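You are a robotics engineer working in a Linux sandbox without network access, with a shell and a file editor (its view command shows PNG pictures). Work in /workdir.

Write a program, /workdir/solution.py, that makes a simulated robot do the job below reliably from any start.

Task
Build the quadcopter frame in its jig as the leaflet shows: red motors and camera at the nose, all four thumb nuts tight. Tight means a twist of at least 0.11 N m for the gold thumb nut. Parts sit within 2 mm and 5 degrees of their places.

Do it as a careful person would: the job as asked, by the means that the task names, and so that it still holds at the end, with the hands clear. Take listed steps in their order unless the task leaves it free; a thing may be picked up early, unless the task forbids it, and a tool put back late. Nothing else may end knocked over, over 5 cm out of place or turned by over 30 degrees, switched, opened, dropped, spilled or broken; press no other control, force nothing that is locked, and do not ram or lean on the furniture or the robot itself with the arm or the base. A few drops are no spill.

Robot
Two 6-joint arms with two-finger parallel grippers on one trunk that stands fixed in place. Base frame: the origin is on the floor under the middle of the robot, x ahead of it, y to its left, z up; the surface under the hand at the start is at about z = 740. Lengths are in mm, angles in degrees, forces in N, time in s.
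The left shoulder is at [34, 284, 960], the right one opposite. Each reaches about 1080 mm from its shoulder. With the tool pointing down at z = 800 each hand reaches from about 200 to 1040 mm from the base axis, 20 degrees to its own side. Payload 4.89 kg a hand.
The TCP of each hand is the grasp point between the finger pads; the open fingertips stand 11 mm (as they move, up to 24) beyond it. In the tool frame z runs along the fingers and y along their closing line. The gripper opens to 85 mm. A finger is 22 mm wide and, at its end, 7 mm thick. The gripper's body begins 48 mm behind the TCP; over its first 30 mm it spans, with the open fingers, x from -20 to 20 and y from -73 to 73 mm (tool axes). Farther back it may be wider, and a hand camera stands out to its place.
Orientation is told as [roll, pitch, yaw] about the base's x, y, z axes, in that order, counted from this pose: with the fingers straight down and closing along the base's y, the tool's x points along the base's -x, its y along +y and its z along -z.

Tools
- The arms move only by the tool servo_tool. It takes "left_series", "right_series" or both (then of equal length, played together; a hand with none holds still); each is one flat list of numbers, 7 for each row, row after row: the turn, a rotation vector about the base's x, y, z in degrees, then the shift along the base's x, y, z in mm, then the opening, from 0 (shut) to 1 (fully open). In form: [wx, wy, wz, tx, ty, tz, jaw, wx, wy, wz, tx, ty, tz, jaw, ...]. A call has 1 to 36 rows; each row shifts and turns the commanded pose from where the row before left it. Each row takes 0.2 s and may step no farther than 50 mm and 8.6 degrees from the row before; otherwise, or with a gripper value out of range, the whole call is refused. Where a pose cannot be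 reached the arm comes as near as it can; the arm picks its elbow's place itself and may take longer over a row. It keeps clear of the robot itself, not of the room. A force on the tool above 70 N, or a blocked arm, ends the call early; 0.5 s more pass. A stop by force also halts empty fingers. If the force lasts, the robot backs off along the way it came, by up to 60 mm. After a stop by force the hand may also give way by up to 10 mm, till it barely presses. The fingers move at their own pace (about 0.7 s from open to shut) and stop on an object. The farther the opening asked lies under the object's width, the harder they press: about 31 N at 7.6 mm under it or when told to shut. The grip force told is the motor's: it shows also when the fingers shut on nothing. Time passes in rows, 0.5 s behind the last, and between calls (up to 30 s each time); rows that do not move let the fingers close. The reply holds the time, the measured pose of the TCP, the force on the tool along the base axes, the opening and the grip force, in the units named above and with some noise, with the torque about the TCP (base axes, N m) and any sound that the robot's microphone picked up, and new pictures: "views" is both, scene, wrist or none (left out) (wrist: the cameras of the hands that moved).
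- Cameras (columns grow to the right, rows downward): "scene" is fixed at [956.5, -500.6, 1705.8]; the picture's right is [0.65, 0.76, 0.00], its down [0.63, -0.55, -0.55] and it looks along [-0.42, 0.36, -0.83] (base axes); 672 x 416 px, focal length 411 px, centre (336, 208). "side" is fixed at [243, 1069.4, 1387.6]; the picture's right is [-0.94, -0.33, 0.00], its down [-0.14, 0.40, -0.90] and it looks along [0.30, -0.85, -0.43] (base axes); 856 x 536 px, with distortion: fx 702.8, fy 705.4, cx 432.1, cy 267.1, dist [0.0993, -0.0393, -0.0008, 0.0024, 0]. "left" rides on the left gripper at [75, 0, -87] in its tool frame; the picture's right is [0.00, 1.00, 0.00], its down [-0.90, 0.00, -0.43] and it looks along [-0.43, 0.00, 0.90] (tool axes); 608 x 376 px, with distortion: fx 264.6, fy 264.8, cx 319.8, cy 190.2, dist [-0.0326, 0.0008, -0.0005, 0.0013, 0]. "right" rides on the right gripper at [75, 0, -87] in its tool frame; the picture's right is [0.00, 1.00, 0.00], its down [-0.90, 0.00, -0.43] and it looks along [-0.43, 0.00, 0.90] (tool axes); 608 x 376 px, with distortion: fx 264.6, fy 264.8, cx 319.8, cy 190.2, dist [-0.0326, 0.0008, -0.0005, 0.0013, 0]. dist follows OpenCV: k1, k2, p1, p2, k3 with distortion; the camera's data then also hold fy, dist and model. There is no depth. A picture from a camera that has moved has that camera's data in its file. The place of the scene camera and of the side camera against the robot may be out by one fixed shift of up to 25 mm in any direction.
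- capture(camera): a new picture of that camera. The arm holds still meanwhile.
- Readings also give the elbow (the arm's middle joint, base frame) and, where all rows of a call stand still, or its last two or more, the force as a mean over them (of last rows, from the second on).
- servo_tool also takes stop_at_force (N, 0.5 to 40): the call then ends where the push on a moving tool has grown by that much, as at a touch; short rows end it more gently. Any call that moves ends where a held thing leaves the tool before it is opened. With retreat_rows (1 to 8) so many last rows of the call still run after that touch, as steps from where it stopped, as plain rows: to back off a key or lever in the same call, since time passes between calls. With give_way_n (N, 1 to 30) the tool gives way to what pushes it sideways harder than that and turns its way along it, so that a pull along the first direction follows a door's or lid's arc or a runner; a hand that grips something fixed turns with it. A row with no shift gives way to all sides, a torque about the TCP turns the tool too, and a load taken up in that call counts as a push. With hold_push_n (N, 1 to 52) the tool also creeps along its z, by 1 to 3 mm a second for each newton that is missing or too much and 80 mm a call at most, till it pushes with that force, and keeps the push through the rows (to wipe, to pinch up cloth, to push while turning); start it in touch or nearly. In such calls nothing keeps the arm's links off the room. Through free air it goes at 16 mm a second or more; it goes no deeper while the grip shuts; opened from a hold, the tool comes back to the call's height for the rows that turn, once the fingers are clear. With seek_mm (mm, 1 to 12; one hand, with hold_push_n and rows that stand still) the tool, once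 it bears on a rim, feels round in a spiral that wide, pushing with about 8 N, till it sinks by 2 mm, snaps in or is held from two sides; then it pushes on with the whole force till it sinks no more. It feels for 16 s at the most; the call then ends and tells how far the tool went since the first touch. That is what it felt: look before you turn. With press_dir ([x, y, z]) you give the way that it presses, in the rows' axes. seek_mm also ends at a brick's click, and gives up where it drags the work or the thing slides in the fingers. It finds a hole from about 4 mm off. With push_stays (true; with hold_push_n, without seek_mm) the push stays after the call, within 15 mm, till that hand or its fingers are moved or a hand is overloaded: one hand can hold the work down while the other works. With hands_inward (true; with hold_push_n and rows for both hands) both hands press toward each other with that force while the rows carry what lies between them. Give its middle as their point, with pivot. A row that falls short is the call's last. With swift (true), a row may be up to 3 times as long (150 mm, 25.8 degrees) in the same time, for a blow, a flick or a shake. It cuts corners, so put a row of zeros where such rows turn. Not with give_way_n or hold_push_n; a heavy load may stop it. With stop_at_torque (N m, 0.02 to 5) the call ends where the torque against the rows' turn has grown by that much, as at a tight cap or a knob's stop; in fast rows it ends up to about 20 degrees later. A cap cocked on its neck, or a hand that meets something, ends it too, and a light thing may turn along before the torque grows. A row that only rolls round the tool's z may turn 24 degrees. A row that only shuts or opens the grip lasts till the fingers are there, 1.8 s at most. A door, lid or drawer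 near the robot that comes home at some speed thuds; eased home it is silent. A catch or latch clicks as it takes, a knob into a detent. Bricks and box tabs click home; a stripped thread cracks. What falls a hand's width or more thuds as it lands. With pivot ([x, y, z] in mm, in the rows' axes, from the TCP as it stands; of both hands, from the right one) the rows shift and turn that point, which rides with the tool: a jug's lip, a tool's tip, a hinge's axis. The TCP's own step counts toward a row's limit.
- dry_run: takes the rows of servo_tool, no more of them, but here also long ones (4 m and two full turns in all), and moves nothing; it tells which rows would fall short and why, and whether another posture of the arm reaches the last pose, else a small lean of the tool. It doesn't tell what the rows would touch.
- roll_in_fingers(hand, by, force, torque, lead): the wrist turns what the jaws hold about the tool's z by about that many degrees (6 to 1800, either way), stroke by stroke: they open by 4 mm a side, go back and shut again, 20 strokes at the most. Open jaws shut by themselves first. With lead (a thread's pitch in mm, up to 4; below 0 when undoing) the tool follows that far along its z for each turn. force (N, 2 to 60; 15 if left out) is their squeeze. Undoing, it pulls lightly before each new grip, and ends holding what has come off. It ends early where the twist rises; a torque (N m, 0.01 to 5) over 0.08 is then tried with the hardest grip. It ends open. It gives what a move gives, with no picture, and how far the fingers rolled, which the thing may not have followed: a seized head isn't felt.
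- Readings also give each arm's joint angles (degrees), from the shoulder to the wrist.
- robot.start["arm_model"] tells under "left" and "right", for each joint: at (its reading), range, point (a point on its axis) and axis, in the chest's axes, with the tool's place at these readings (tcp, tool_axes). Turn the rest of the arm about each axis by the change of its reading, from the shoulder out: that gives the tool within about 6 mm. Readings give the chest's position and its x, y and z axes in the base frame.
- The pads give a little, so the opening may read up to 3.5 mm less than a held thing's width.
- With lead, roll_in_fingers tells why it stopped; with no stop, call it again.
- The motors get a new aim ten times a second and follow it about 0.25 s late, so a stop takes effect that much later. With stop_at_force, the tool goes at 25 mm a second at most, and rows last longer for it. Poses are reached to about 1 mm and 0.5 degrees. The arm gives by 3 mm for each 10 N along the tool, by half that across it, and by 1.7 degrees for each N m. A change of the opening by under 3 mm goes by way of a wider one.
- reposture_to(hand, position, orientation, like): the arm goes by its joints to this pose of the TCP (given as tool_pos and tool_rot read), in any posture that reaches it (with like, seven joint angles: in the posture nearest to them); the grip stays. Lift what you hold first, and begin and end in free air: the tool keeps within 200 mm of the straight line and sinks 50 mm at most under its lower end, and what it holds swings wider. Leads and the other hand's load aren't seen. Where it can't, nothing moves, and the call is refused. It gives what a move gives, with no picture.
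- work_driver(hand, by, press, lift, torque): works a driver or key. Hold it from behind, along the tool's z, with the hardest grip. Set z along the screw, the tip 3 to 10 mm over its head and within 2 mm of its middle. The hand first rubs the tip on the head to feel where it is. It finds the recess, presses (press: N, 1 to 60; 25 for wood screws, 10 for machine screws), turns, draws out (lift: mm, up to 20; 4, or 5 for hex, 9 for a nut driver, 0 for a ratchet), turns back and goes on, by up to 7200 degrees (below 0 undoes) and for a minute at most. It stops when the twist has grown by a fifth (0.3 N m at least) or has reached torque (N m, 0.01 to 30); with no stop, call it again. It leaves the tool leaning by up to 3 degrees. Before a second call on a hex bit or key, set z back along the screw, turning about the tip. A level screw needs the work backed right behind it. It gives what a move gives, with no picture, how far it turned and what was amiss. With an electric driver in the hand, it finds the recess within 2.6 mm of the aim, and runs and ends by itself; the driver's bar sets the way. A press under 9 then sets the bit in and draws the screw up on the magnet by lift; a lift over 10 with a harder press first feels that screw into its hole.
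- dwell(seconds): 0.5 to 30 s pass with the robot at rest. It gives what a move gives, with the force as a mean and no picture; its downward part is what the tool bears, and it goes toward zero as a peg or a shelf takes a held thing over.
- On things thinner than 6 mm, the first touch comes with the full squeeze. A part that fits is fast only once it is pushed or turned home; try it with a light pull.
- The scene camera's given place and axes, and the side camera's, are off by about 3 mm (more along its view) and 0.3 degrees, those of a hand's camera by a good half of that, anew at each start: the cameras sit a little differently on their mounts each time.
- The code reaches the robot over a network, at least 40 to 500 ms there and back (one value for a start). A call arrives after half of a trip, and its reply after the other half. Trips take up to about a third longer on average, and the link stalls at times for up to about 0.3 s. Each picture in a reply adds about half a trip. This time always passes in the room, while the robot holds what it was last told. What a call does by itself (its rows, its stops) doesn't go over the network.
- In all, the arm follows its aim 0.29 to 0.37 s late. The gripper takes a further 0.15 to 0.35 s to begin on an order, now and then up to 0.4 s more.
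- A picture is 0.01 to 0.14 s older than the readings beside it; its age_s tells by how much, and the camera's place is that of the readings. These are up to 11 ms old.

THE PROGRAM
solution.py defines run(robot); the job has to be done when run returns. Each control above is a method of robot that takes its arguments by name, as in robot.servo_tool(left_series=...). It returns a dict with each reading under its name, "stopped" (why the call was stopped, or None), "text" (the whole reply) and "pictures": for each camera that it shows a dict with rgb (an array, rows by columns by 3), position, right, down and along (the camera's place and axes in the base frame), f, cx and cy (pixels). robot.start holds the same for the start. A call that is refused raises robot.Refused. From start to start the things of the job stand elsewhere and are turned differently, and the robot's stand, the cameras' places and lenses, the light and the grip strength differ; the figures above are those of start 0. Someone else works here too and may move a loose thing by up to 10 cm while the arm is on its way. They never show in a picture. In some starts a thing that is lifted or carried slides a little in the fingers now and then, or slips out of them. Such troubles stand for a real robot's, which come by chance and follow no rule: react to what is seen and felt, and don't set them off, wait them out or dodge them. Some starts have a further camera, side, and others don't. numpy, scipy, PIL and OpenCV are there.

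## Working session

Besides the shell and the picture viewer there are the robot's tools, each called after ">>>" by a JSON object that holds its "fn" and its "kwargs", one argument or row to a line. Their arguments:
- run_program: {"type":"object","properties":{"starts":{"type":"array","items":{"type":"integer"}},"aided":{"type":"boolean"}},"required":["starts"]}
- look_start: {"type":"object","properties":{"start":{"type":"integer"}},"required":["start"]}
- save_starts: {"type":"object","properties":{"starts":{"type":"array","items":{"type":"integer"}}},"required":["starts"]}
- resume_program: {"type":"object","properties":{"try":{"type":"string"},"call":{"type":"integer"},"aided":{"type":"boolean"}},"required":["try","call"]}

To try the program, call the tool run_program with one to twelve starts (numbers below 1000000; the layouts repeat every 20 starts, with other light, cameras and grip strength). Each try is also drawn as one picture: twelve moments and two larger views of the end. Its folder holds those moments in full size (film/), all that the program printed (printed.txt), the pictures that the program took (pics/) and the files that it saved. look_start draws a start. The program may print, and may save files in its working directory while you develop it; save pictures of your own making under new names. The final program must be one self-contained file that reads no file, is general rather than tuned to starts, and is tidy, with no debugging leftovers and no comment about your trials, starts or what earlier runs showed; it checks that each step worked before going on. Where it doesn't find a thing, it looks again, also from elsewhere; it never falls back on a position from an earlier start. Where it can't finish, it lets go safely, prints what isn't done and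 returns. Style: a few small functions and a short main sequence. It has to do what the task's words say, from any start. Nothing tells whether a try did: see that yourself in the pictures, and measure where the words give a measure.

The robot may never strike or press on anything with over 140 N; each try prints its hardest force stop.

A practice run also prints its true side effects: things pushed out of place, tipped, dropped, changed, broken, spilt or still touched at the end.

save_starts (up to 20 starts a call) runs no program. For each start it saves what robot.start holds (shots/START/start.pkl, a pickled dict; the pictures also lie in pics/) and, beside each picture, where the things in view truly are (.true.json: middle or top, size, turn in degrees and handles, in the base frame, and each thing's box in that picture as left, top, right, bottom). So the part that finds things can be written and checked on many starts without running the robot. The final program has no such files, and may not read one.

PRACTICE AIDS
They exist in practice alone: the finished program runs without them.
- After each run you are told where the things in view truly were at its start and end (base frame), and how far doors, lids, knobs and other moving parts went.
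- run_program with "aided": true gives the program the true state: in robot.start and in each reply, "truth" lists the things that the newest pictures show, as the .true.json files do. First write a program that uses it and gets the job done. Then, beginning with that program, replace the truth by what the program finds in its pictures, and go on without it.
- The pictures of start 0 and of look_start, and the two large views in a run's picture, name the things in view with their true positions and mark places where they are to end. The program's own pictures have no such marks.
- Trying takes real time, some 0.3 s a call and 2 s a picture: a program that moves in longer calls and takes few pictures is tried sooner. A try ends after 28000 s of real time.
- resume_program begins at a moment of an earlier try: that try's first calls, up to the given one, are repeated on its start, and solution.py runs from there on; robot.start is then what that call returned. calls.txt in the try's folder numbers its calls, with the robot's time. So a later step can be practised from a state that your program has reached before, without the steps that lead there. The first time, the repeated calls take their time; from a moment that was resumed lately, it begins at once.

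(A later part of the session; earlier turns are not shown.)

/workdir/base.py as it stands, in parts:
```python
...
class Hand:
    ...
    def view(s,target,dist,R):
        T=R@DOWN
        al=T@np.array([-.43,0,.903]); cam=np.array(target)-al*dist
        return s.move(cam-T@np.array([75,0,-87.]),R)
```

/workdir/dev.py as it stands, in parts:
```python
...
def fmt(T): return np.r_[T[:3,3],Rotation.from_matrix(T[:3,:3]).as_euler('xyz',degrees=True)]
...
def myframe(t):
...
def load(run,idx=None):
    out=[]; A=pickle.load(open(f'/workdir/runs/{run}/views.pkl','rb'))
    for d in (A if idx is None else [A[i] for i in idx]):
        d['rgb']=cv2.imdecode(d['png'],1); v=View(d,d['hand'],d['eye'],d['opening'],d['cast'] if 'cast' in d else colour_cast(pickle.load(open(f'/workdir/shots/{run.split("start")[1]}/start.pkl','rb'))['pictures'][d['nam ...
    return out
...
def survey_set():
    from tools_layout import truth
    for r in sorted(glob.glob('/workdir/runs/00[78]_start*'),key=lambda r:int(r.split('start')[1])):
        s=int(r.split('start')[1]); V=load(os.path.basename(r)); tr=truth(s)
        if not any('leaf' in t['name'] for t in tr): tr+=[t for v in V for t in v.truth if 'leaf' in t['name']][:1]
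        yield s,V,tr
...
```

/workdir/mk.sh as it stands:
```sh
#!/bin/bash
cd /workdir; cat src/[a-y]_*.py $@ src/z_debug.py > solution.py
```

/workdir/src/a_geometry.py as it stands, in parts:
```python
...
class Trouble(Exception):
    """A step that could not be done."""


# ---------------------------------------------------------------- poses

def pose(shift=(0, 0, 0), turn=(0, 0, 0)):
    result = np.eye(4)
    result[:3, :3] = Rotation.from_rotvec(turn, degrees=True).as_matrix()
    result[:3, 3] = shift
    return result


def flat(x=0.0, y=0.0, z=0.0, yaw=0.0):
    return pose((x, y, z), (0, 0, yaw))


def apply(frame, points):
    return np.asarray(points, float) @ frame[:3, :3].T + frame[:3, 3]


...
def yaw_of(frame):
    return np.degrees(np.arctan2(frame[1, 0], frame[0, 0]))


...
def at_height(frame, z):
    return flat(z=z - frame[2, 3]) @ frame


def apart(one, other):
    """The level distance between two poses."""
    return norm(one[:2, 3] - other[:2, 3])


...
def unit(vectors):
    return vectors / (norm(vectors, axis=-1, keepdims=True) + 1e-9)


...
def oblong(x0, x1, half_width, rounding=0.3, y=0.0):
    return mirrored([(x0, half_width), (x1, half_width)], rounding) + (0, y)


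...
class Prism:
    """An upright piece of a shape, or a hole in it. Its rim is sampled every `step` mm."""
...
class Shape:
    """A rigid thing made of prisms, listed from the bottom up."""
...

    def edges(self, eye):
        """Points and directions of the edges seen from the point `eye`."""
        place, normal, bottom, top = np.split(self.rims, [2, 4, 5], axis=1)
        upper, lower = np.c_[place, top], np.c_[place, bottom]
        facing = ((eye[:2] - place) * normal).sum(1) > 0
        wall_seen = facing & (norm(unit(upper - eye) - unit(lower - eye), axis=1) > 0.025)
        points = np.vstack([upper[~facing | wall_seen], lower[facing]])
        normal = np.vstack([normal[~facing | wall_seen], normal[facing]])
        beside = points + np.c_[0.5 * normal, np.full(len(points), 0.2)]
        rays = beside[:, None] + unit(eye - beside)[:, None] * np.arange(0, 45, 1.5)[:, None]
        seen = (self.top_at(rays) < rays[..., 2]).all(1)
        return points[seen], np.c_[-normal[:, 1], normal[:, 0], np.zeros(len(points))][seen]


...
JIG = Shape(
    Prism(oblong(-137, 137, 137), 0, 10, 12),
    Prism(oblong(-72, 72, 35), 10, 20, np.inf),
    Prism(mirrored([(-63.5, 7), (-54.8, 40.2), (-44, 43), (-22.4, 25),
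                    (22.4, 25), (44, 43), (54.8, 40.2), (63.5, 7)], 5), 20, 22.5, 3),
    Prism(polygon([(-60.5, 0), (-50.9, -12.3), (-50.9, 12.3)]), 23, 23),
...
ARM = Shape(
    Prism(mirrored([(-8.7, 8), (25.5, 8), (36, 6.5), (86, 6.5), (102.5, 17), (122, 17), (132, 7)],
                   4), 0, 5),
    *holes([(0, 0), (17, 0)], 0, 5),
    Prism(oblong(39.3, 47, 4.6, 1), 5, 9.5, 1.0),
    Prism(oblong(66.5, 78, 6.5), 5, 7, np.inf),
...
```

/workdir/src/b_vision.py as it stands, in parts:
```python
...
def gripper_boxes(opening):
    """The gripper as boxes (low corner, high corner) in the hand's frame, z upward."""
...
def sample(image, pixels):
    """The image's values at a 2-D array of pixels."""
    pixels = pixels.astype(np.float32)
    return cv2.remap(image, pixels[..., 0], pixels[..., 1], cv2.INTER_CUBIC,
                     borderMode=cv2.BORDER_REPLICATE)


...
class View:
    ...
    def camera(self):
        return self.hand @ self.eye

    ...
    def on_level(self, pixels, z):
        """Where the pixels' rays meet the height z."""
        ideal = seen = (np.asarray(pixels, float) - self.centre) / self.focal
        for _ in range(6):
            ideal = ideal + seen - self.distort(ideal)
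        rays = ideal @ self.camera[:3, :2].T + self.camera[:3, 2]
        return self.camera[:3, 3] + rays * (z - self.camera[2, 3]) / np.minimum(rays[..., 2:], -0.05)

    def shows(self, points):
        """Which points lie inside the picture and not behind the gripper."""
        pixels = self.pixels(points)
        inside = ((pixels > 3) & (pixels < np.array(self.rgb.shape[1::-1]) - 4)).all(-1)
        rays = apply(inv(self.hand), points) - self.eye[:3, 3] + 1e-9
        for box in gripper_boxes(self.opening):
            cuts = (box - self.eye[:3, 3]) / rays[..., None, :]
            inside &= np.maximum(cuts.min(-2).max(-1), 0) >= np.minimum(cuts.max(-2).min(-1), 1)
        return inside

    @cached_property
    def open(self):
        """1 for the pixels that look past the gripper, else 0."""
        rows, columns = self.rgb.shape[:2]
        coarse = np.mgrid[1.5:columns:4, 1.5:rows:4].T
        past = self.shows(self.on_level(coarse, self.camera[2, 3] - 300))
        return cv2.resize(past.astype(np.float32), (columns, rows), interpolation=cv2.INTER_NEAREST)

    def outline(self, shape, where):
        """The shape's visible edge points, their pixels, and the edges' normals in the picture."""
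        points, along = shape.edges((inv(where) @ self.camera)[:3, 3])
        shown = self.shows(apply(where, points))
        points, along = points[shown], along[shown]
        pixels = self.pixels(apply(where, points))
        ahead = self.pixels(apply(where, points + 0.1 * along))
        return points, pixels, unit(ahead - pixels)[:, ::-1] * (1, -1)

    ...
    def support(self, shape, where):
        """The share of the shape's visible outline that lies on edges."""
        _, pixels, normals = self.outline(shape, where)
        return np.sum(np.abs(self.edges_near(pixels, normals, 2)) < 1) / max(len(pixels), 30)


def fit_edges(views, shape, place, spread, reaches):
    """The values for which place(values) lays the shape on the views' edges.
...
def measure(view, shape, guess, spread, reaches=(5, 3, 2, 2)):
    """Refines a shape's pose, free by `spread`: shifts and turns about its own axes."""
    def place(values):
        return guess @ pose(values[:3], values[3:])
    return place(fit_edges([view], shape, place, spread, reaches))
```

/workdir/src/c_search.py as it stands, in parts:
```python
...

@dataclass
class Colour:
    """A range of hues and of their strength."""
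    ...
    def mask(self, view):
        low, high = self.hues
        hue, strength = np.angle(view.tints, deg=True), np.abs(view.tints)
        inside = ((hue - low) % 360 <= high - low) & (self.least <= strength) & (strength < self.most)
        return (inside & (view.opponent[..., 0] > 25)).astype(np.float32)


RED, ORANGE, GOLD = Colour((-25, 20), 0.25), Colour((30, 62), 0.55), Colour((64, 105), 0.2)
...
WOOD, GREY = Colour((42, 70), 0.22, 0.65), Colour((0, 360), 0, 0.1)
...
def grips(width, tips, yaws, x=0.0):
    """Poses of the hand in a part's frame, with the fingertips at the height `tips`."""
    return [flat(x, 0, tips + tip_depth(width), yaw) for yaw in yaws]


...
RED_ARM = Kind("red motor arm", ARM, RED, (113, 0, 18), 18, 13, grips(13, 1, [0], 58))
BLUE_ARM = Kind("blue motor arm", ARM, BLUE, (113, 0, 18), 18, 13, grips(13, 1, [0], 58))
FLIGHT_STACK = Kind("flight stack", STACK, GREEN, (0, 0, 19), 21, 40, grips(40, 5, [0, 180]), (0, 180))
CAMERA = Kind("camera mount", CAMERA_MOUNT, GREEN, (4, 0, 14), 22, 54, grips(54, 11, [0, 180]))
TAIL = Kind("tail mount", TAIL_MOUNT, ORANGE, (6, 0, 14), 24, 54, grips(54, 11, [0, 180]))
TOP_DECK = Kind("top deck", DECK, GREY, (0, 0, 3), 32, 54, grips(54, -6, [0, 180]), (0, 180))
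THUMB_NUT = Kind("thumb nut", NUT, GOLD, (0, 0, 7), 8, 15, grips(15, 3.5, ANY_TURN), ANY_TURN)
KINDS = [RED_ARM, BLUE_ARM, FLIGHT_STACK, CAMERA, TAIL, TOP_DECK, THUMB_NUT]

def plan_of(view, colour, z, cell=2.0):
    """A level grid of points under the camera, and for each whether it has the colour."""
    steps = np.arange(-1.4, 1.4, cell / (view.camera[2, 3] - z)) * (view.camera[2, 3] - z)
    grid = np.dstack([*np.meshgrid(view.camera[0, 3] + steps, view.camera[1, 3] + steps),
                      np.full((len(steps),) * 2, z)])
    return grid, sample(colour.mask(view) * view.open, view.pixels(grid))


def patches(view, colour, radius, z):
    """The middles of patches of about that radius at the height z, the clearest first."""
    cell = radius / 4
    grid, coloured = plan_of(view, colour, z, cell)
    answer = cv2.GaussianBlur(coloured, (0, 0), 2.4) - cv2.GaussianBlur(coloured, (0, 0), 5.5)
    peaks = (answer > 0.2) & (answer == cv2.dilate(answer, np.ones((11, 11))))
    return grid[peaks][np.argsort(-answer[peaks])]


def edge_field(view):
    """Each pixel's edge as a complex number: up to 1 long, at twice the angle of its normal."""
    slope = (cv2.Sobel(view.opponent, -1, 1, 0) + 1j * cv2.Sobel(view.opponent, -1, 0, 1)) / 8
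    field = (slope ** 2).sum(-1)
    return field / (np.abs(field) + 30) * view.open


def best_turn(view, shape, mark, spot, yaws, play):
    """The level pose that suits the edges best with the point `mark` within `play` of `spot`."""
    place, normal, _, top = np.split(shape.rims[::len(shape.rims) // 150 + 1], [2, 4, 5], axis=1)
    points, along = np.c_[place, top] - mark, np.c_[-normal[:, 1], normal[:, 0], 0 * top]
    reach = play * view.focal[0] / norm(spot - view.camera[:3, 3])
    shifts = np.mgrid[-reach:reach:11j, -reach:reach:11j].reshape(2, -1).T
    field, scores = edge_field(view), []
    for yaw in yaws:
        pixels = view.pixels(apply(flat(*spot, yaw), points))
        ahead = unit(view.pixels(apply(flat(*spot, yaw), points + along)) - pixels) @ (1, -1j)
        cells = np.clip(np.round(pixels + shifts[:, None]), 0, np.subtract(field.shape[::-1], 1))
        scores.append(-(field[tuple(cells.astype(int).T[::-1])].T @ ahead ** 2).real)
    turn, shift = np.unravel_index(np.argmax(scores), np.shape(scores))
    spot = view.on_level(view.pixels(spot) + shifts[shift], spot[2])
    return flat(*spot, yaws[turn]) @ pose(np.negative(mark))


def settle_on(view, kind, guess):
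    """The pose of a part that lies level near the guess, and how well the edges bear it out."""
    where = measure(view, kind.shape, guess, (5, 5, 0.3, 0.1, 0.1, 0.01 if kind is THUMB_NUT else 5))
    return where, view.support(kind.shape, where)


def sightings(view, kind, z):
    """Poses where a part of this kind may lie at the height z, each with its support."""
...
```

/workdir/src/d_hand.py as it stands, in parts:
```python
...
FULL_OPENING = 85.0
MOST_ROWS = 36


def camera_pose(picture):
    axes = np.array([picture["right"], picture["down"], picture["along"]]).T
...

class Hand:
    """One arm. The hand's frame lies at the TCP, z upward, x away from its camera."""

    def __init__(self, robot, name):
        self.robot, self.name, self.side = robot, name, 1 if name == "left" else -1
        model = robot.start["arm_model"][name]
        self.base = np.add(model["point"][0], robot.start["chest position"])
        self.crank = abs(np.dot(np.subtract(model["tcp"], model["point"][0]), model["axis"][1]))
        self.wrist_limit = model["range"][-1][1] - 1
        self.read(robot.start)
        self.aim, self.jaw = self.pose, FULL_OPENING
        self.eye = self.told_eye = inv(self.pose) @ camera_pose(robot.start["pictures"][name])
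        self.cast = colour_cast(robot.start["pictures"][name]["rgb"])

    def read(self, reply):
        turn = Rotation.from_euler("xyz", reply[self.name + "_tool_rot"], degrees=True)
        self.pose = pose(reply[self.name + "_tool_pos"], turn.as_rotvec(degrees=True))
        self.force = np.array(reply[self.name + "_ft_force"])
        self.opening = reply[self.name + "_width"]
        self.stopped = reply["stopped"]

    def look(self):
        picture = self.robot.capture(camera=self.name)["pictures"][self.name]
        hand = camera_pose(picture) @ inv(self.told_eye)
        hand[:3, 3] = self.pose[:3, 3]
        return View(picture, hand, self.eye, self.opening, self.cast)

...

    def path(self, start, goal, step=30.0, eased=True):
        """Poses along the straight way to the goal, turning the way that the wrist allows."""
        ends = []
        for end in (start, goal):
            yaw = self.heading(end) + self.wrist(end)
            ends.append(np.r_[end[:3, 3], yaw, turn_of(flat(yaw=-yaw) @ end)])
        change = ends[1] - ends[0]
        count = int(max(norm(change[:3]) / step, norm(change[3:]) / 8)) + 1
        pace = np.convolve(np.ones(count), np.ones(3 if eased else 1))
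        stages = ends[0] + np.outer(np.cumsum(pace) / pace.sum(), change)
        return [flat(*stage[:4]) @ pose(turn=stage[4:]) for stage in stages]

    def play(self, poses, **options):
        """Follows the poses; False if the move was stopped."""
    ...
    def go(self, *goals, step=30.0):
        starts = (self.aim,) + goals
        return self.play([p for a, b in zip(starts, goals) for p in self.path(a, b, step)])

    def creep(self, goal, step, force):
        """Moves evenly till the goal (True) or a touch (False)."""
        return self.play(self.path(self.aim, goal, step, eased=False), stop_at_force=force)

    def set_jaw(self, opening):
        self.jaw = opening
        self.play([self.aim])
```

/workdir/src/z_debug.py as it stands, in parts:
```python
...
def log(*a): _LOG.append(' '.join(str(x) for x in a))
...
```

View /workdir/my/o.png

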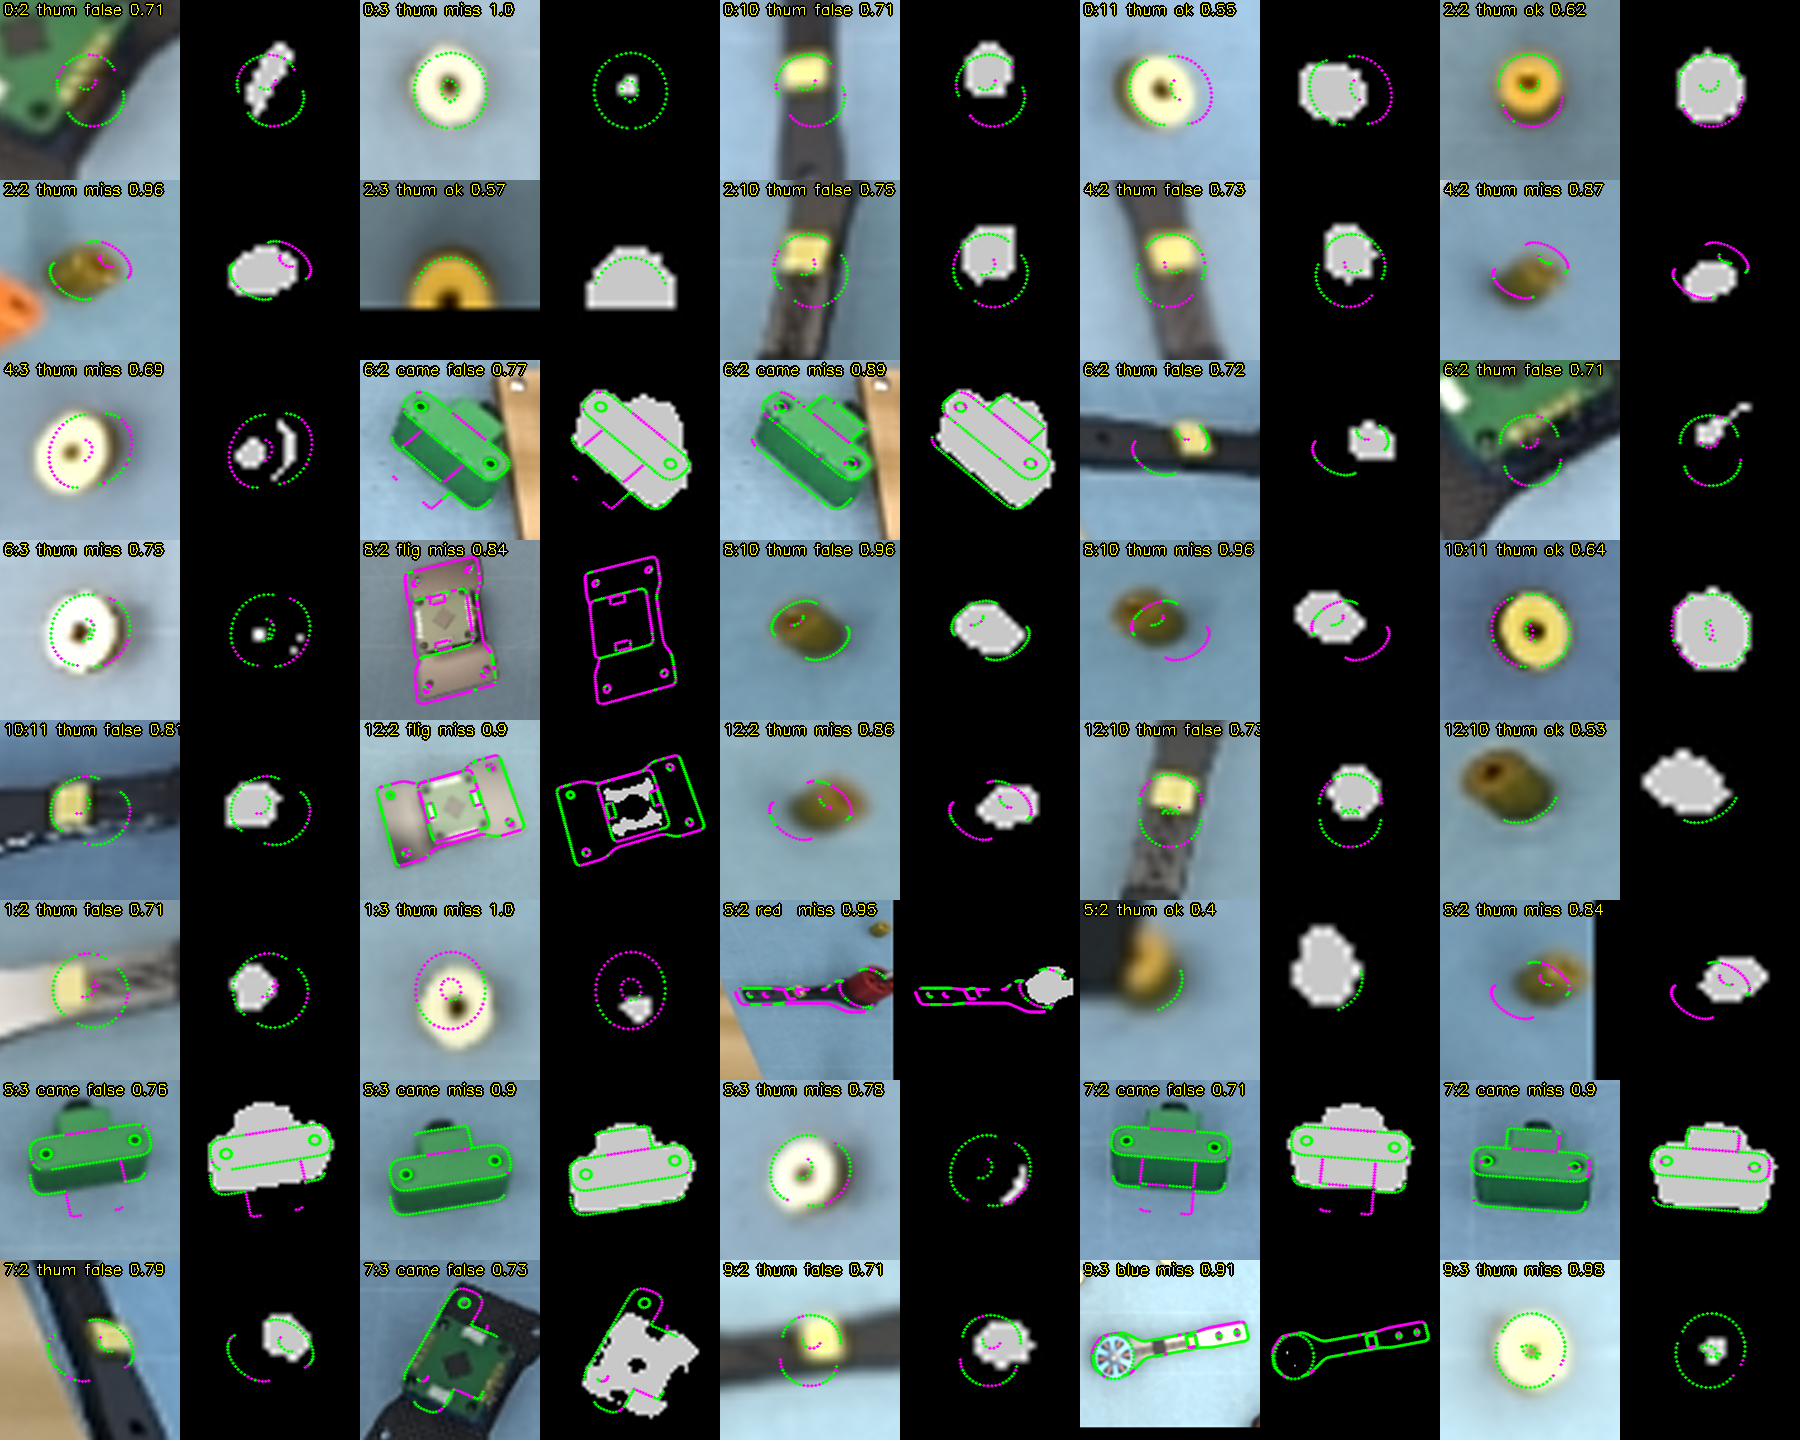

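```bash
cd /workdir && python - <<'EOF'
s=open('src/c_search.py').read()
s=s[:s.index("def plan_of")]+'''def patches(view, colour, radius, z):
    """The middles of the patches of about that radius at the height z."""
    reach = 1.4 * (view.camera[2, 3] - z)
    x, y = np.mgrid[-reach:reach:radius / 4, -reach:reach:radius / 4]
    grid = np.dstack([x + view.camera[0, 3], y + view.camera[1, 3], np.full_like(x, z)])
    coloured = sample(colour.mask(view), view.pixels(grid))
    answer = cv2.GaussianBlur(coloured, (0, 0), 2.4) - cv2.GaussianBlur(coloured, (0, 0), 5.5)
    return grid[(answer > 0.18) & (answer == cv2.dilate(answer, np.ones((11, 11))))]


def largest_patch(view, colour, z, low, high):
    """The corners of a colour's largest patch at the height z, between two corners of an area."""
    rows, columns = view.rgb.shape[:2]
    points = view.on_level(np.mgrid[:columns, :rows].T, z)[..., :2].astype(np.float32)
    mask = (colour.mask(view) * ((low < points) & (points < high)).all(-1)).astype(np.uint8)
    for operation in (cv2.MORPH_CLOSE, cv2.MORPH_OPEN):
        mask = cv2.morphologyEx(mask, operation, np.ones((3, 3)))
    contours, _ = cv2.findContours(mask, cv2.RETR_EXTERNAL, cv2.CHAIN_APPROX_NONE)
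    outlines = [points[contour[:, 0, 1], contour[:, 0, 0]] for contour in contours]
    largest = max(outlines, key=cv2.contourArea, default=points[0, :1])
    return cv2.approxPolyDP(cv2.convexHull(largest), 6, True)[:, 0]


def likely_poses(view, kind, spot):
    """The few level poses, with the part's mark near the spot, that suit the edges best."""
    rims = kind.shape.rims[::len(kind.shape.rims) // 150 + 1]
    points, along = rims[:, [0, 1, 5]] - kind.mark, rims[:, [3, 2, 4]] * (-1, 1, 0)
    yaws = np.arange(0, 360 / len(kind.turns), 200 / norm(points[:, :2], axis=1).max())
    reach = 0.4 * kind.mark_radius * view.focal[0] / norm(spot - view.camera[:3, 3])
    shifts = np.mgrid[-reach:reach:11j, -reach:reach:11j].reshape(2, -1).T
    scores = np.zeros((len(yaws), len(shifts)))
    for score, yaw in zip(scores, yaws):
        pixels = view.pixels(apply(flat(*spot, yaw), points))
        ahead = unit(view.pixels(apply(flat(*spot, yaw), points + along)) - pixels) @ (1, -1j)
        score[:] = -(sample(view.edge_field, pixels + shifts[:, None]) @ (1, 1j) @ ahead ** 2).real
    best = scores.max(1)
    peaks = np.flatnonzero((best >= np.roll(best, 1)) & (best >= np.roll(best, -1)))
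    for turn in peaks[np.argsort(-best[peaks])][:3]:
        if best[turn] > max(0.7 * best.max(), 0.2 * len(points)):
            moved = view.on_level(view.pixels(spot) + shifts[scores[turn].argmax()], spot[2])
            yield flat(*moved, yaws[turn]) @ pose(np.negative(kind.mark))


@dataclass(eq=False)
class Part:
    """A part as it was seen: its pose, and the share of its outline that the edges bore out."""
    kind: Kind
    where: np.ndarray
    support: float = 1.0

    def points(self):
        return apply(self.where, self.kind.shape.rims[:, [0, 1, 5]])

    def mark(self):
        return apply(self.where, self.kind.mark)


def lying_near(view, kind, guess):
    """The part measured as lying level near the guess."""
    turn = 0.01 if kind is THUMB_NUT else 5
    where = measure(view, kind.shape, guess, (5, 5, 0.05, 0.05, 0.05, turn))
    return Part(kind, where, view.support(kind.shape, where))


def jig_in(view, board):
    """The jig's pose, given its board's corners; None unless its edges and red arrow are there."""
    (x, y), _, yaw = cv2.minAreaRect(board)
    for quarter in range(0, 360, 90):
        where = measure(view, JIG, flat(x, y, TABLE + 0, yaw + quarter), (9, 9, 5, 0.3, 0.3, 5))
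        arrow = sample(RED.mask(view), view.pixels(apply(where, [[(-54, -3, 23), (-54, 3, 23)]])))
        if view.support(JIG, where) > 0.65 and arrow.max() > 0.5:
            return flat(*where[:3, 3], yaw_of(where))
    return None


def leaflet_in(view, jig):
    """The middle of the leaflet's front edge, x pointing to its back; None if it isn't seen."""
    corners = largest_patch(view, GREY, jig[2, 3], jig[:2, 3] + (140, -480), jig[:2, 3] + (400, 480))
    for one, other in zip(corners, np.roll(corners, -1, 0)):
        dx, dy = other - one
        if dy < 0 and abs(np.hypot(dx, dy) - LEAFLET_WIDTH) < 25:
            return flat(*(one + other) / 2, jig[2, 3], np.degrees(np.arctan2(dx, -dy)))
    return None
'''
s=s.replace("return (inside & (view.opponent[..., 0] > 25)).astype(np.float32)","return (inside & (view.opponent[..., 0] > 25)) * view.open")
s=s.replace("@dataclass\nclass Colour","TABLE = 740.0\nLEAFLET_WIDTH = 420.0\n\n\n@dataclass\nclass Colour").replace("TABLE + 0","TABLE")
open('src/c_search.py','w').write(s)
s=open('src/b_vision.py').read()
s=s.replace('''    def outline(self''','''    @cached_property
    def edge_field(self):
        """Each pixel's edge as a vector: up to 1 long, at twice the angle of the edge's normal."""
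        slope = cv2.Sobel(self.opponent, -1, 1, 0) + 1j * cv2.Sobel(self.opponent, -1, 0, 1)
        field = ((slope / 8) ** 2).sum(-1)
        field *= self.open / (np.abs(field) + 30)
        return np.dstack([field.real, field.imag])

    def outline(self''',1)
open('src/b_vision.py','w').write(s)
EOF
cat > t3.py <<'EOF'
from dev import *
for s,V,tr in survey_set():
    J=[myframe(t)[0] for t in tr if 'bottom' in t['name']][0]; Lf=[myframe(t)[0] for t in tr if 'leaf' in t['name']][0]@flat(yaw=90)@flat(-96.5)
    o=[]
    for i in (0,1):
        b=largest_patch(V[i],WOOD,750,(250,-550),(1100,550)); o.append((np.array(cv2.minAreaRect(b)[0])-J[:2,3]).round()); o.append(round(cv2.contourArea(b)/274**2,1))
    for i in (5,13):
        j=jig_in(V[i],largest_patch(V[i],WOOD,750,(250,-550),(1100,550))); 
        if j is None: o.append(('NOJIG',sample(V[i].tints.real.astype(np.float32),V[i].pixels(apply(measure(V[i],JIG,J,[5]*6),[[(-54,0,23)]]))))); continue
        vs=V[i+1:i+5]; e0=vs[0].eye
        def place(v):
            for w in vs: w.eye=e0@pose(v[:3],v[3:6])
            return j@flat(*v[6:])
        x=fit_edges(vs,JIG,place,[5,5,5,.5,.5,.5,9,9,9,5],(9,6,3,2,2)); K=place(x); o.append(fmt(inv(J)@K)[[0,1,2,5]]); o.append(round(min(w.support(JIG,K) for w in vs),2))
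    for i in (4,12):
        l=leaflet_in(V[i],J); o.append(None if l is None else fmt(inv(Lf)@l)[[0,1,5]].round())
    print(s,*o)
EOF
time python t3.py
```

```text
0 [-16.   7.] 0.8 [-5. -2.] 0.9 [-0.17  0.05 -0.66  0.16] 0.94 [-0.1  -0.02 -0.16  0.26] 0.93 [ 7.  2. -0.] [ 3. -1. -0.]
1 [-63.   1.] 0.5 [-42.  -2.] 0.6 [-0.04 -0.01  0.15  0.15] 0.93 [-0.01 -0.1  -0.03  0.08] 0.94 [-0.  1.  0.] [4. 0. 0.]
2 [-13.   3.] 0.8 [-43.  -4.] 0.6 [-0.08 -0.18 -0.13 -0.49] 0.9 [ 0.12 -0.14 -0.67 -0.43] 0.91 [ 2. -3.  1.] [ 5. -3.  0.]
3 [-92.   2.] 0.3 [-97.  25.] 0.2 [ 0.03 -0.19 -0.31 -0.29] 0.92 [ 0.   -0.12 -0.23 -0.26] 0.95 [-0.  2. -0.] [ 3. -4. -0.]
4 [-81.   5.] 0.4 [-67. -75.] 0.2 [ 0.29  0.23 -0.45  0.51] 0.94 [0.09 0.28 0.16 0.43] 0.95 [ 3.  2. -0.] [ 4. -0.  0.]
5 [-65.  -1.] 0.4 [-41.  -6.] 0.6 [ 0.24 -0.34 -0.21 -0.12] 0.94 [ 0.42 -0.3  -0.81 -0.54] 0.94 [ 3. -3.  1.] [ 6. -1.  0.]
6 [-15.  -0.] 0.9 [-4. -2.] 0.9 [ 0.05 -0.11  0.06  0.01] 0.92 [ 0.19 -0.21 -0.91 -0.28] 0.94 [6. 1. 0.] [-0.  1.  1.]
7 [-4. -1.] 0.8 [-4.  2.] 0.9 [-0.17  0.19  0.01  0.35] 0.93 [-0.01  0.22 -0.36 -0.12] 0.94 [ 6.  2. -0.] [-1.  2.  0.]
8 [-80.   4.] 0.3 [-62.   2.] 0.5 [ 0.13 -0.13 -0.57  0.15] 0.93 [ 0.14 -0.11  0.    0.05] 0.95 [ 8. -1. -0.] [ 3.  2. -0.]
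9 [-57.   4.] 0.5 [-62.  -3.] 0.4 [ 0.16 -0.04 -0.58  0.07] 0.89 [ 0.19  0.05 -1.04 -0.01] 0.94 [3. 0. 0.] [ 3. -1.  0.]
10 [-5. -0.] 0.8 [ 0. -2.] 1.0 [-0.07 -0.02 -0.38 -0.01] 0.91 [ 0.01 -0.1  -0.46  0.14] 0.92 [ 0. -3.  0.] [ 2. -3. -0.]
11 [-66.   6.] 0.4 [-35.  -2.] 0.6 [ 0.09 -0.13 -0.41  0.17] 0.95 [ 0.1  -0.06 -0.33  0.19] 0.94 [4. 1. 0.] [ 6. -2.  0.]
12 [-3. -2.] 0.8 [-4. -0.] 0.9 [-0.04 -0.13 -0.18 -0.55] 0.93 [-0.24 -0.25  0.16 -0.3 ] 0.95 [ 3. -3.  0.] [ 3.  1. -0.]
13 [-63.   1.] 0.5 [-91.   1.] 0.3 [-0.12 -0.21 -0.16 -0.02] 0.94 [-0.16 -0.22 -0.46 -0.07] 0.95 [ 3. -1. -0.] [ 2.  3. -0.]
17 [-92.   2.] 0.3 [-59.  -5.] 0.5 [-0.15 -0.1  -0.27 -0.03] 0.92 [-0.07 -0.13 -0.81 -0.46] 0.93 [ 6.  1. -0.] [ 1. -0. -0.]
19 [-66.   5.] 0.4 [-36.  -4.] 0.6 [ 0.15 -0.18  0.15 -0.07] 0.92 [ 0.05 -0.12 -0.18  0.03] 0.93 [6. 1. 0.] [ 4. -5.  0.]
real	0m22.547s
user	0m22.117s
sys	0m0.472s
```

```bash
cd /workdir && python - <<'EOF'
s=open('src/a_geometry.py').read()
s+='''# The leaflet leans back from the middle of its front edge; it is taken as a solid wedge.
LEAFLET_WIDTH = 420.0
LEAFLET = Shape(*[Prism(oblong(x, 193, LEAFLET_WIDTH / 2), 0, 2 * x, 10) for x in range(0, 136, 5)])
'''
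s=s.replace('''    def edges(self, eye):''','''    def points(self, where):
        """The upper rims' points when the shape has that pose."""
        return apply(where, self.rims[:, [0, 1, 5]])

    def edges(self, eye):''')
open('src/a_geometry.py','w').write(s)

s=open('src/c_search.py').read()
s=s.replace("LEAFLET_WIDTH = 420.0\n","")
s=s.replace("return apply(self.where, self.kind.shape.rims[:, [0, 1, 5]])","return self.kind.shape.points(self.where)")
a,b=s.index("def lying_near"),s.index("def jig_in")
s=s[:a]+'''def best_fit(view, kind, guesses, spread=LYING):
    """The part as measured from the guess that turns out best."""
    best = Part(kind, np.eye(4), -1.0)
    if kind is THUMB_NUT:
        spread = (*spread[:5], 0.01)
    for guess in guesses:
        where = measure(view, kind.shape, guess, spread)
        support = view.support(kind.shape, where)
        if support > best.support + 0.02:
            best = Part(kind, where, support)
        if support > 0.88:
            break
    return best


'''+s[b:]
s=s.replace("TABLE = 740.0\n","TABLE = 740.0\nLYING = (5, 5, 0.02, 0.02, 0.02, 5)\n")
open('src/c_search.py','w').write(s)

s=open('src/d_hand.py').read()
s=s.replace('''MOST_ROWS = 36
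''','''MOST_ROWS = 36
UPPER_HAND = np.array([((-40, -24, 70), (40, 24, 300)), ((-24, -40, 70), (24, 40, 300)),
                       ((-20, -64, 55), (20, 64, 100)), ((-102, -24, 82), (56, 24, 135))])
''')
s=s.replace('''class Hand:''','''def clearance(where, opening, points):
    """How far the points lie outside a hand with that pose and opening."""
    boxes = np.vstack([gripper_boxes(opening), UPPER_HAND])
    local = apply(inv(where), points)[:, None]
    return np.maximum(boxes[:, 0] - local, local - boxes[:, 1]).max(-1).min()


class Hand:''')
s=s.replace('''        self.aim, self.jaw = self.pose, FULL_OPENING
''','''        self.aim, self.jaw = self.pose, FULL_OPENING
        self.jig = self.load = None
''')
s=s.replace('''        starts = (self.aim,) + goals
        return self.play([p for a, b in zip(starts, goals) for p in self.path(a, b, step)])
''','''        """Moves through free air."""
        legs = [(a, b) for a, b in zip((self.aim,) + goals, goals) if not np.allclose(a, b, atol=0.01)]
        if not self.play([stage for a, b in legs for stage in self.path(a, b, step)]):
            raise Trouble(f"the {self.name} hand was stopped: {self.stopped}")

    def ease(self, goal, stages=3):
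        """Comes slowly and exactly to the goal, learning how far the arm stands from its aim."""
        for left in range(stages, 0, -1):
            way = self.path(self.aim, goal, 1.5, eased=False, least=4 * left)
            self.play(way[:len(way) // left])
            self.aim = pose(0.3 * (self.pose - self.aim)[:3, 3]) @ self.aim
''')
s=s.replace("step=30.0, eased=True):","step=30.0, eased=True, least=1):").replace("count = int(max(norm(change[:3]) / step, norm(change[3:]) / 8)) + 1","count = max(int(max(norm(change[:3]) / step, norm(change[3:]) / 8)) + 1, least)")
open('src/d_hand.py','w').write(s)
EOF
cat > src/e_bench.py <<'EOF'


# ---------------------------------------------------------------- the bench

CARRY_HEIGHT = TABLE + 108
SURVEY_HEIGHT = TABLE + 320
SURVEY_SPOTS = [(-130, 300), (10, 340), (140, 300)]
FURTHER_SPOTS = [(70, 150), (-60, 60), (-170, 150), (-80, 470), (190, 430)]
CALIBRATION_POSES = [flat(z=110, yaw=yaw) @ pose((25 + 1.3 * lean, aside, 0), (0, lean, 0))
                     for yaw, lean, aside in ((-125, 0, -70), (-75, -20, -70), (-25, 0, 70),
                                              (25, 0, -70), (75, -20, 70), (125, 0, 70))]


def hidden_by(view, points, spot):
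    """Whether the spot is pictured within the outline of these points."""
    outline = cv2.convexHull(view.pixels(points).astype(np.float32))
    return cv2.pointPolygonTest(outline, tuple(view.pixels(spot)), False) > 0


class Bench:
    """What is known of the jig, the leaflet and the parts, and the hands' ways among them."""

    def __init__(self, robot):
        self.hands = {1: Hand(robot, "left"), -1: Hand(robot, "right")}
        self.jig = self.leaflet = None
        self.loose, self.fitted = [], []

    def before_leaflet(self, where):
        """The pose drawn toward the robot till the hand can turn and pass the leaflet."""
        if self.leaflet is None or where[2, 3] > SURVEY_HEIGHT - 10:
            return where
        excess = max((inv(self.leaflet) @ where)[0, 3] + 75, 0)
        return pose(-excess * self.leaflet[:3, 0]) @ where

    def travel(self, hand, goal):
        """Moves a hand up, across and down to the goal."""
        z = max(hand.aim[2, 3], goal[2, 3], CARRY_HEIGHT)
        start, end = at_height(hand.aim, z), at_height(goal, z)
        hand.go(start, self.before_leaflet(start), self.before_leaflet(end), end, goal,
                step=20 if hand.load else 40)

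    def park(self, hand):
        goal = flat(400, 470 * hand.side, SURVEY_HEIGHT)
        if apart(hand.aim, goal) > 10:
            self.travel(hand, goal)

    def hand_on(self, side):
        """The hand of that side, with the other one out of its way."""
        self.park(self.hands[-side])
        return self.hands[side]

    def side_of(self, where):
        return 1 if where[1, 3] > self.jig[1, 3] else -1

    def look_from(self, hand, where):
        hand.jaw = FULL_OPENING
        self.travel(hand, where)
        return hand.look()

    def find_jig(self, hand):
        area = (250, -550), (1100, 550)
        for x, y in ((520, 0), (680, 100), (420, -100), (600, -200)):
            view = self.look_from(hand, flat(x, y, SURVEY_HEIGHT))
            for _ in range(3):
                board = largest_patch(view, WOOD, TABLE + 10, *area)
                if cv2.contourArea(board) < 8000:
                    break
                x, y = cv2.minAreaRect(board)[0]
                view = self.look_from(hand, flat(x - 20, y, SURVEY_HEIGHT))
                jig = jig_in(view, largest_patch(view, WOOD, TABLE + 10, *area))
                if jig is not None:
                    return jig
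        raise Trouble("the jig was not found")

    def find_leaflet(self, hand):
        for x, y in ((60, 0), (100, 100), (100, -100), (0, 0)):
            spot = (*(self.jig[:2, 3] + (x, y)), SURVEY_HEIGHT)
            leaflet = leaflet_in(self.look_from(hand, pose(spot, (0, -20, 0))), self.jig)
            if leaflet is not None:
                return leaflet
        raise Trouble("the leaflet, which the hands must avoid, was not found")

    def calibrate(self, hand):
        """Finds the camera's true pose on the hand, and the jig's exact pose."""
        self.travel(hand, at_height(self.jig @ CALIBRATION_POSES[0], SURVEY_HEIGHT))
        views = []
        for where in CALIBRATION_POSES:
            hand.go(self.jig @ where)
            views.append(hand.look())

        def place(values):
            hand.eye = hand.told_eye @ pose(values[:3], values[3:6])
            for view in views:
                view.eye = hand.eye
            return at_height(self.jig, TABLE) @ flat(*values[6:])

        spread = (5, 5, 5, 0.5, 0.5, 0.5, 9, 9, 3, 5)
        hand.jig = place(fit_edges(views, JIG, place, spread, (12, 9, 6, 3, 2, 2)))
        log("CAL", fmt(hand.jig), fmt(inv(hand.told_eye) @ hand.eye), [round(view.support(JIG, hand.jig), 2) for view in views])
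        if np.mean([view.support(JIG, hand.jig) for view in views]) < 0.7:
            raise Trouble(f"the {hand.name} camera could not be calibrated on the jig")
        self.jig = hand.jig

    def survey(self):
        for hand in self.hands.values():
            hand.go(at_height(hand.aim, max(hand.aim[2, 3], SURVEY_HEIGHT)))
        hand = self.hand_on(-1)
        self.jig = self.find_jig(hand)
        self.leaflet = self.find_leaflet(hand)
        for side in (-1, 1):
            self.calibrate(self.hand_on(side))
            for x, y in SURVEY_SPOTS:
                self.scan(self.jig[:2, 3] + (x, y * side))

    def scan(self, spot):
        """Looks down from above a spot, and notes the loose parts in view."""
        where = flat(*spot, SURVEY_HEIGHT)
        hand = self.hand_on(self.side_of(where))
        hand.go(at_height(hand.aim, SURVEY_HEIGHT), step=40)
        view = self.look_from(hand, where)
        for kind in KINDS:
            for part in self.sightings(view, kind):
                self.note(part)

    def ground_at(self, point):
        """The height of the mat or of the jig's board."""
        on_board = np.abs(apply(inv(self.jig), point)[:2]).max() < 137
        return self.jig[2, 3] + 10 * on_board

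    def sightings(self, view, kind):
        """The loose parts of a kind that a view shows. The deck may lie on its rest."""
        known = [LEAFLET.points(self.leaflet)] + [part.points() for part in self.fitted
                                                  if part.kind is kind or kind is THUMB_NUT]
        for spot in patches(view, kind.colour, kind.mark_radius, TABLE + kind.mark[2]):
            x, y = spot[:2] - self.jig[:2, 3]
            if not (-260 < x < 430 and abs(y) < 620) or any(hidden_by(view, k, spot) for k in known):
                continue
            fits = []
            for rest in (14, 0) if kind is TOP_DECK else (0,):
                mark = view.on_level(view.pixels(spot), self.ground_at(spot) + rest + kind.mark[2])
                fits.append(best_fit(view, kind, likely_poses(view, kind, mark)))
            part = max(fits, key=lambda fit: fit.support)
            if part.support > 0.65 and view.shows(part.points()).mean() > 0.85:
                yield part

    def note(self, part):
        """Lists a part, unless a better sighting is listed in the same place."""
        def rank(one):
            return one.kind is not THUMB_NUT, one.support

        def covers(one, other):
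            return norm((np.vstack([one.points(), one.mark()]) - other.mark())[:, :2], axis=1).min() < 11

        rivals = [other for other in self.loose if covers(other, part) or covers(part, other)]
        if all(rank(part) > rank(other) for other in rivals):
            self.loose = [other for other in self.loose if other not in rivals] + [part]

    def find(self, kind, side, last_seen):
        """A loose part of this kind, best from that side; looks around for one that went missing."""
        spots = [self.jig[:2, 3] + (x, y * half) for half in (side, -side)
                 for x, y in SURVEY_SPOTS + FURTHER_SPOTS]
        if last_seen is not None:
            self.scan(last_seen[:2] - (40, 0))
        while not (parts := [part for part in self.loose if part.kind is kind]):
            if not spots:
                raise Lost(f"no loose {kind.name} was found")
            self.scan(spots.pop(0))
        return max(parts, key=lambda part: part.support + 0.2 * (self.side_of(part.where) == side))

    def obstacles(self):
        """Points on the jig, the leaflet and the listed parts."""
        return np.vstack([JIG.points(self.jig), LEAFLET.points(self.leaflet)]
                         + [part.points() for part in self.loose + self.fitted])
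EOF
cat > src/f_work.py <<'EOF'


# ---------------------------------------------------------------- the work

STUD_TOP = 66.0
JAW_ROOM = 14.0
HELD = (3, 1, 0.05, 0.05, 0.05, 2)
SLID = (5, 1, 5, 0.3, 8, 2)
PROBES = [(0, 0), (0, 0)] + [(radius * np.cos(angle), radius * np.sin(angle))
                             for radius in (1.3, 2.5) for angle in np.radians((0, 180, 60, 240, 120, 300))]


def seat_for(hand, kind, seat, held):
    """The hand's pose that puts a held part in its seat, with the wrist turned least."""
    poses = [hand.jig @ seat @ flat(yaw=turn) @ inv(held) for turn in kind.turns]
    return min(poses, key=lambda where: abs(hand.wrist(where)))


def choose_grip(bench, hand, part, seat):
    """The grip that keeps best clear of other things and within the wrist's range."""
    obstacles = bench.obstacles()

    def merit(grip):
        wrists = [abs(hand.wrist(where))
                  for where in (part.where @ grip, seat_for(hand, part.kind, seat, inv(grip)))]
        room = clearance(part.where @ grip, part.kind.width + JAW_ROOM, obstacles)
        return (min(room, 8) + 0.3 * min(room, 25) - 0.02 * wrists[0] - 0.01 * wrists[1]
                - 4 * (wrists[0] > hand.wrist_limit) - 100 * (wrists[1] > hand.wrist_limit - 3))

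    grip = max(part.kind.grips, key=merit)
    log("GRIP", part.kind.name, fmt(part.where), fmt(grip), "room", clearance(part.where @ grip, part.kind.width + JAW_ROOM, obstacles))
    return grip


def within_wrist(hand, where):
    wrist = hand.wrist(where)
    return where @ flat(yaw=np.clip(wrist, -hand.wrist_limit, hand.wrist_limit) - wrist)


def look_again(hand, part, within):
    """The part measured anew from close by."""
    shifts = (0, -8, 8, -16, 16, -24, 24) if part.kind.shape is ARM else (0, -4, 4)
    seen = best_fit(hand.look(), part.kind, [part.where @ flat(x) for x in shifts])
    log("SEEN", fmt(inv(part.where) @ seen.where), round(seen.support, 2))
    if seen.support < 0.55 or apart(seen.where, part.where) > within:
        raise Trouble(f"the {part.kind.name} is not where it was seen")
    return seen


def pick(bench, hand, part, seat):
    kind, grip = part.kind, choose_grip(bench, hand, part, seat)
    hand.jaw = kind.width + JAW_ROOM
    bench.travel(hand, flat(z=55) @ within_wrist(hand, part.where @ grip))
    part = look_again(hand, part, 10)
    hand.go(flat(z=28) @ within_wrist(hand, part.where @ grip), step=10)
    if not hand.creep(flat(z=5) @ within_wrist(hand, part.where @ grip), 3, 5):
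        raise Trouble(f"the fingers met something beside the {kind.name}")
    part = look_again(hand, part, 4)
    hand.creep(within_wrist(hand, part.where @ grip), 1, 4)
    hand.set_jaw(0)
    hand.load = Part(kind, inv(hand.pose) @ part.where)
    log("HELD0", fmt(hand.load.where @ grip))
    slant = yaw_of(hand.load.where @ grip)
    hand.load.where = flat(yaw=-slant) @ hand.load.where
    hand.load.where[1, 3] = 0
    hand.go(flat(z=15) @ hand.aim, step=5)
    check_load(hand)


def check_load(hand):
    """Measures how the part lies in the fingers."""
    kind, held = hand.load.kind, hand.load.where
    if abs(hand.opening - kind.width) > 4:
        hand.load = None
        raise Trouble(f"the {kind.name} is not in the fingers")
    view = hand.look()
    firm = best_fit(view, kind, [view.hand @ held], (3, 3, 0.02, 0.02, 0.02, 2))
    free = best_fit(view, kind, [view.hand @ held], (5, 5, 5, 5, 5, 5))
    log("HELD", fmt(inv(view.hand) @ firm.where @ inv(held)), round(firm.support, 2), "free", fmt(inv(view.hand) @ free.where @ inv(held)), round(free.support, 2))
    if firm.support < 0.5:
        raise Trouble(f"the {kind.name} has slid in the fingers")
    hand.load = Part(kind, inv(view.hand) @ firm.where)


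def enter(hand, above):
    """Feels the held part onto the studs' tips; `above` is the hand's pose as it reaches them."""
    depth = 1.1 if hand.load.kind is THUMB_NUT else 3
    for probe in PROBES:
        aim = flat(*probe) @ above
        hand.ease(flat(z=2) @ aim, 3 if probe == (0, 0) else 1)
        hand.creep(flat(z=-4.5) @ aim, 0.6, 2.5)
        log("ENTER", probe, (hand.pose - above)[:3, 3], hand.force)
        if hand.pose[2, 3] < above[2, 3] - depth:
            return
        hand.go(at_height(hand.aim, above[2, 3] + 3), step=2)
    raise Trouble(f"the {hand.load.kind.name} did not go onto the studs")


def slide_home(hand, goal):
    """Slides the held part down the studs, giving way where it rubs."""
    for _ in range(6):
        if hand.aim[2, 3] > goal[2, 3] + 9:
            hand.creep(flat(z=8) @ goal, 2, 3)
        if hand.aim[2, 3] < goal[2, 3] + 9:
            hand.creep(flat(z=-2) @ goal, 0.8, 3)
        log("HOME", (hand.pose - goal)[:3, 3], hand.force)
        if hand.pose[2, 3] < goal[2, 3] + 1.3:
            return
        goal = flat(*np.clip(0.25 * hand.force[:2], -0.8, 0.8)) @ goal
        hand.go(at_height(goal, hand.pose[2, 3] + 1.5), step=1)
    raise Trouble(f"the {hand.load.kind.name} did not slide down to its seat")


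def let_go(hand):
    hand.set_jaw(max(hand.jaw, min(hand.opening + 10, FULL_OPENING)))
    hand.load = None
    hand.go(flat(z=12) @ hand.aim, step=4)
    hand.go(flat(z=45) @ hand.aim)


def tighten(hand):
    for by in (1800, 1800, 1800):
        reply = hand.robot.roll_in_fingers(hand=hand.name, by=by, lead=0.7, torque=0.14)
        hand.read(reply)
        hand.aim, hand.jaw = hand.pose, hand.opening
        log("ROLL", [line for line in reply["text"].splitlines() if not line.startswith(("left_", "right_", "chest"))])
        hand.look()
        if reply["fingers rolled"] < by - 10:
            break


def install(bench, hand, seat):
    kind, rise = hand.load.kind, flat(z=STUD_TOP - seat[2, 3])
    bench.travel(hand, flat(z=12) @ rise @ seat_for(hand, kind, seat, hand.load.where))
    check_load(hand)
    goal = seat_for(hand, kind, seat, hand.load.where)
    enter(hand, rise @ goal)
    if kind is THUMB_NUT:
        tighten(hand)
    else:
        slide_home(hand, flat(*(hand.aim - goal)[:2, 3]) @ goal)
    let_go(hand)
    view = hand.look()
    part = best_fit(view, kind, [hand.jig @ seat])
    free = best_fit(view, kind, [hand.jig @ seat], (5,) * 6)
    log("PLACED", kind.name, fmt(inv(hand.jig @ seat) @ part.where), round(part.support, 2), "free", fmt(inv(hand.jig @ seat) @ free.where), round(free.support, 2))
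    bench.fitted.append(Part(kind, hand.jig @ seat))


def fit_part(bench, kind, seat):
    last_seen = None
    for _ in range(4):
        part = bench.find(kind, bench.side_of(bench.jig @ seat), last_seen)
        bench.loose.remove(part)
        hand = bench.hand_on(bench.side_of(part.where @ kind.grips[0]))
        try:
            pick(bench, hand, part, seat)
            install(bench, hand, seat)
            return
        except Trouble as trouble:
            print(f"Trying again: {trouble}.")
            log("TROUBLE", trouble)
            hand.look()
            if hand.load and hand.opening > 5:
                raise
            last_seen = hand.pose[:3, 3]
            let_go(hand)
    raise Trouble(f"the {kind.name} could not be fitted")


STEPS = [(RED_ARM, flat(-38, 20, 22.5, 130)), (BLUE_ARM, flat(38, 20, 22.5, 50)),
         (RED_ARM, flat(-38, -20, 22.5, -130)), (BLUE_ARM, flat(38, -20, 22.5, -50)),
         (FLIGHT_STACK, flat(0, 0, 27.5)),
         (CAMERA, flat(-38, 0, 29.5, 180)), (TAIL, flat(38, 0, 29.5)),
         (TOP_DECK, flat(0, 0, 55.5)),
         *[(THUMB_NUT, flat(x, y, 57.5)) for x, y in ((38, -20), (-38, -20), (38, 20), (-38, 20))]]


def run(robot):
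    bench = Bench(robot)
    bench.survey()
    for part in bench.loose:
        log("LOOSE", part.kind.name, fmt(part.where), round(part.support, 2))
    for kind, seat in STEPS:
        fit_part(bench, kind, seat)
    for hand in bench.hands.values():
        bench.park(hand)
EOF
python - <<'EOF'
s=open('/workdir/src/a_geometry.py').read()
s=s.replace('''    """A step that could not be done."""
''','''    """A step that could not be done."""


class Lost(Trouble):
    """A part that is nowhere to be seen."""
''')
open('/workdir/src/a_geometry.py','w').write(s)
EOF
cat > lg.sh <<'EOF'
#!/bin/bash
# lg.sh run : the capitalised log lines
grep -v '^  #' /workdir/runs/$1/log.txt | sed 's/np.float64//g; s/  */ /g' | cut -c1-${2:-200}
EOF
chmod +x lg.sh; ./mk.sh; python -c "import solution"
```

```text
(no output)
```

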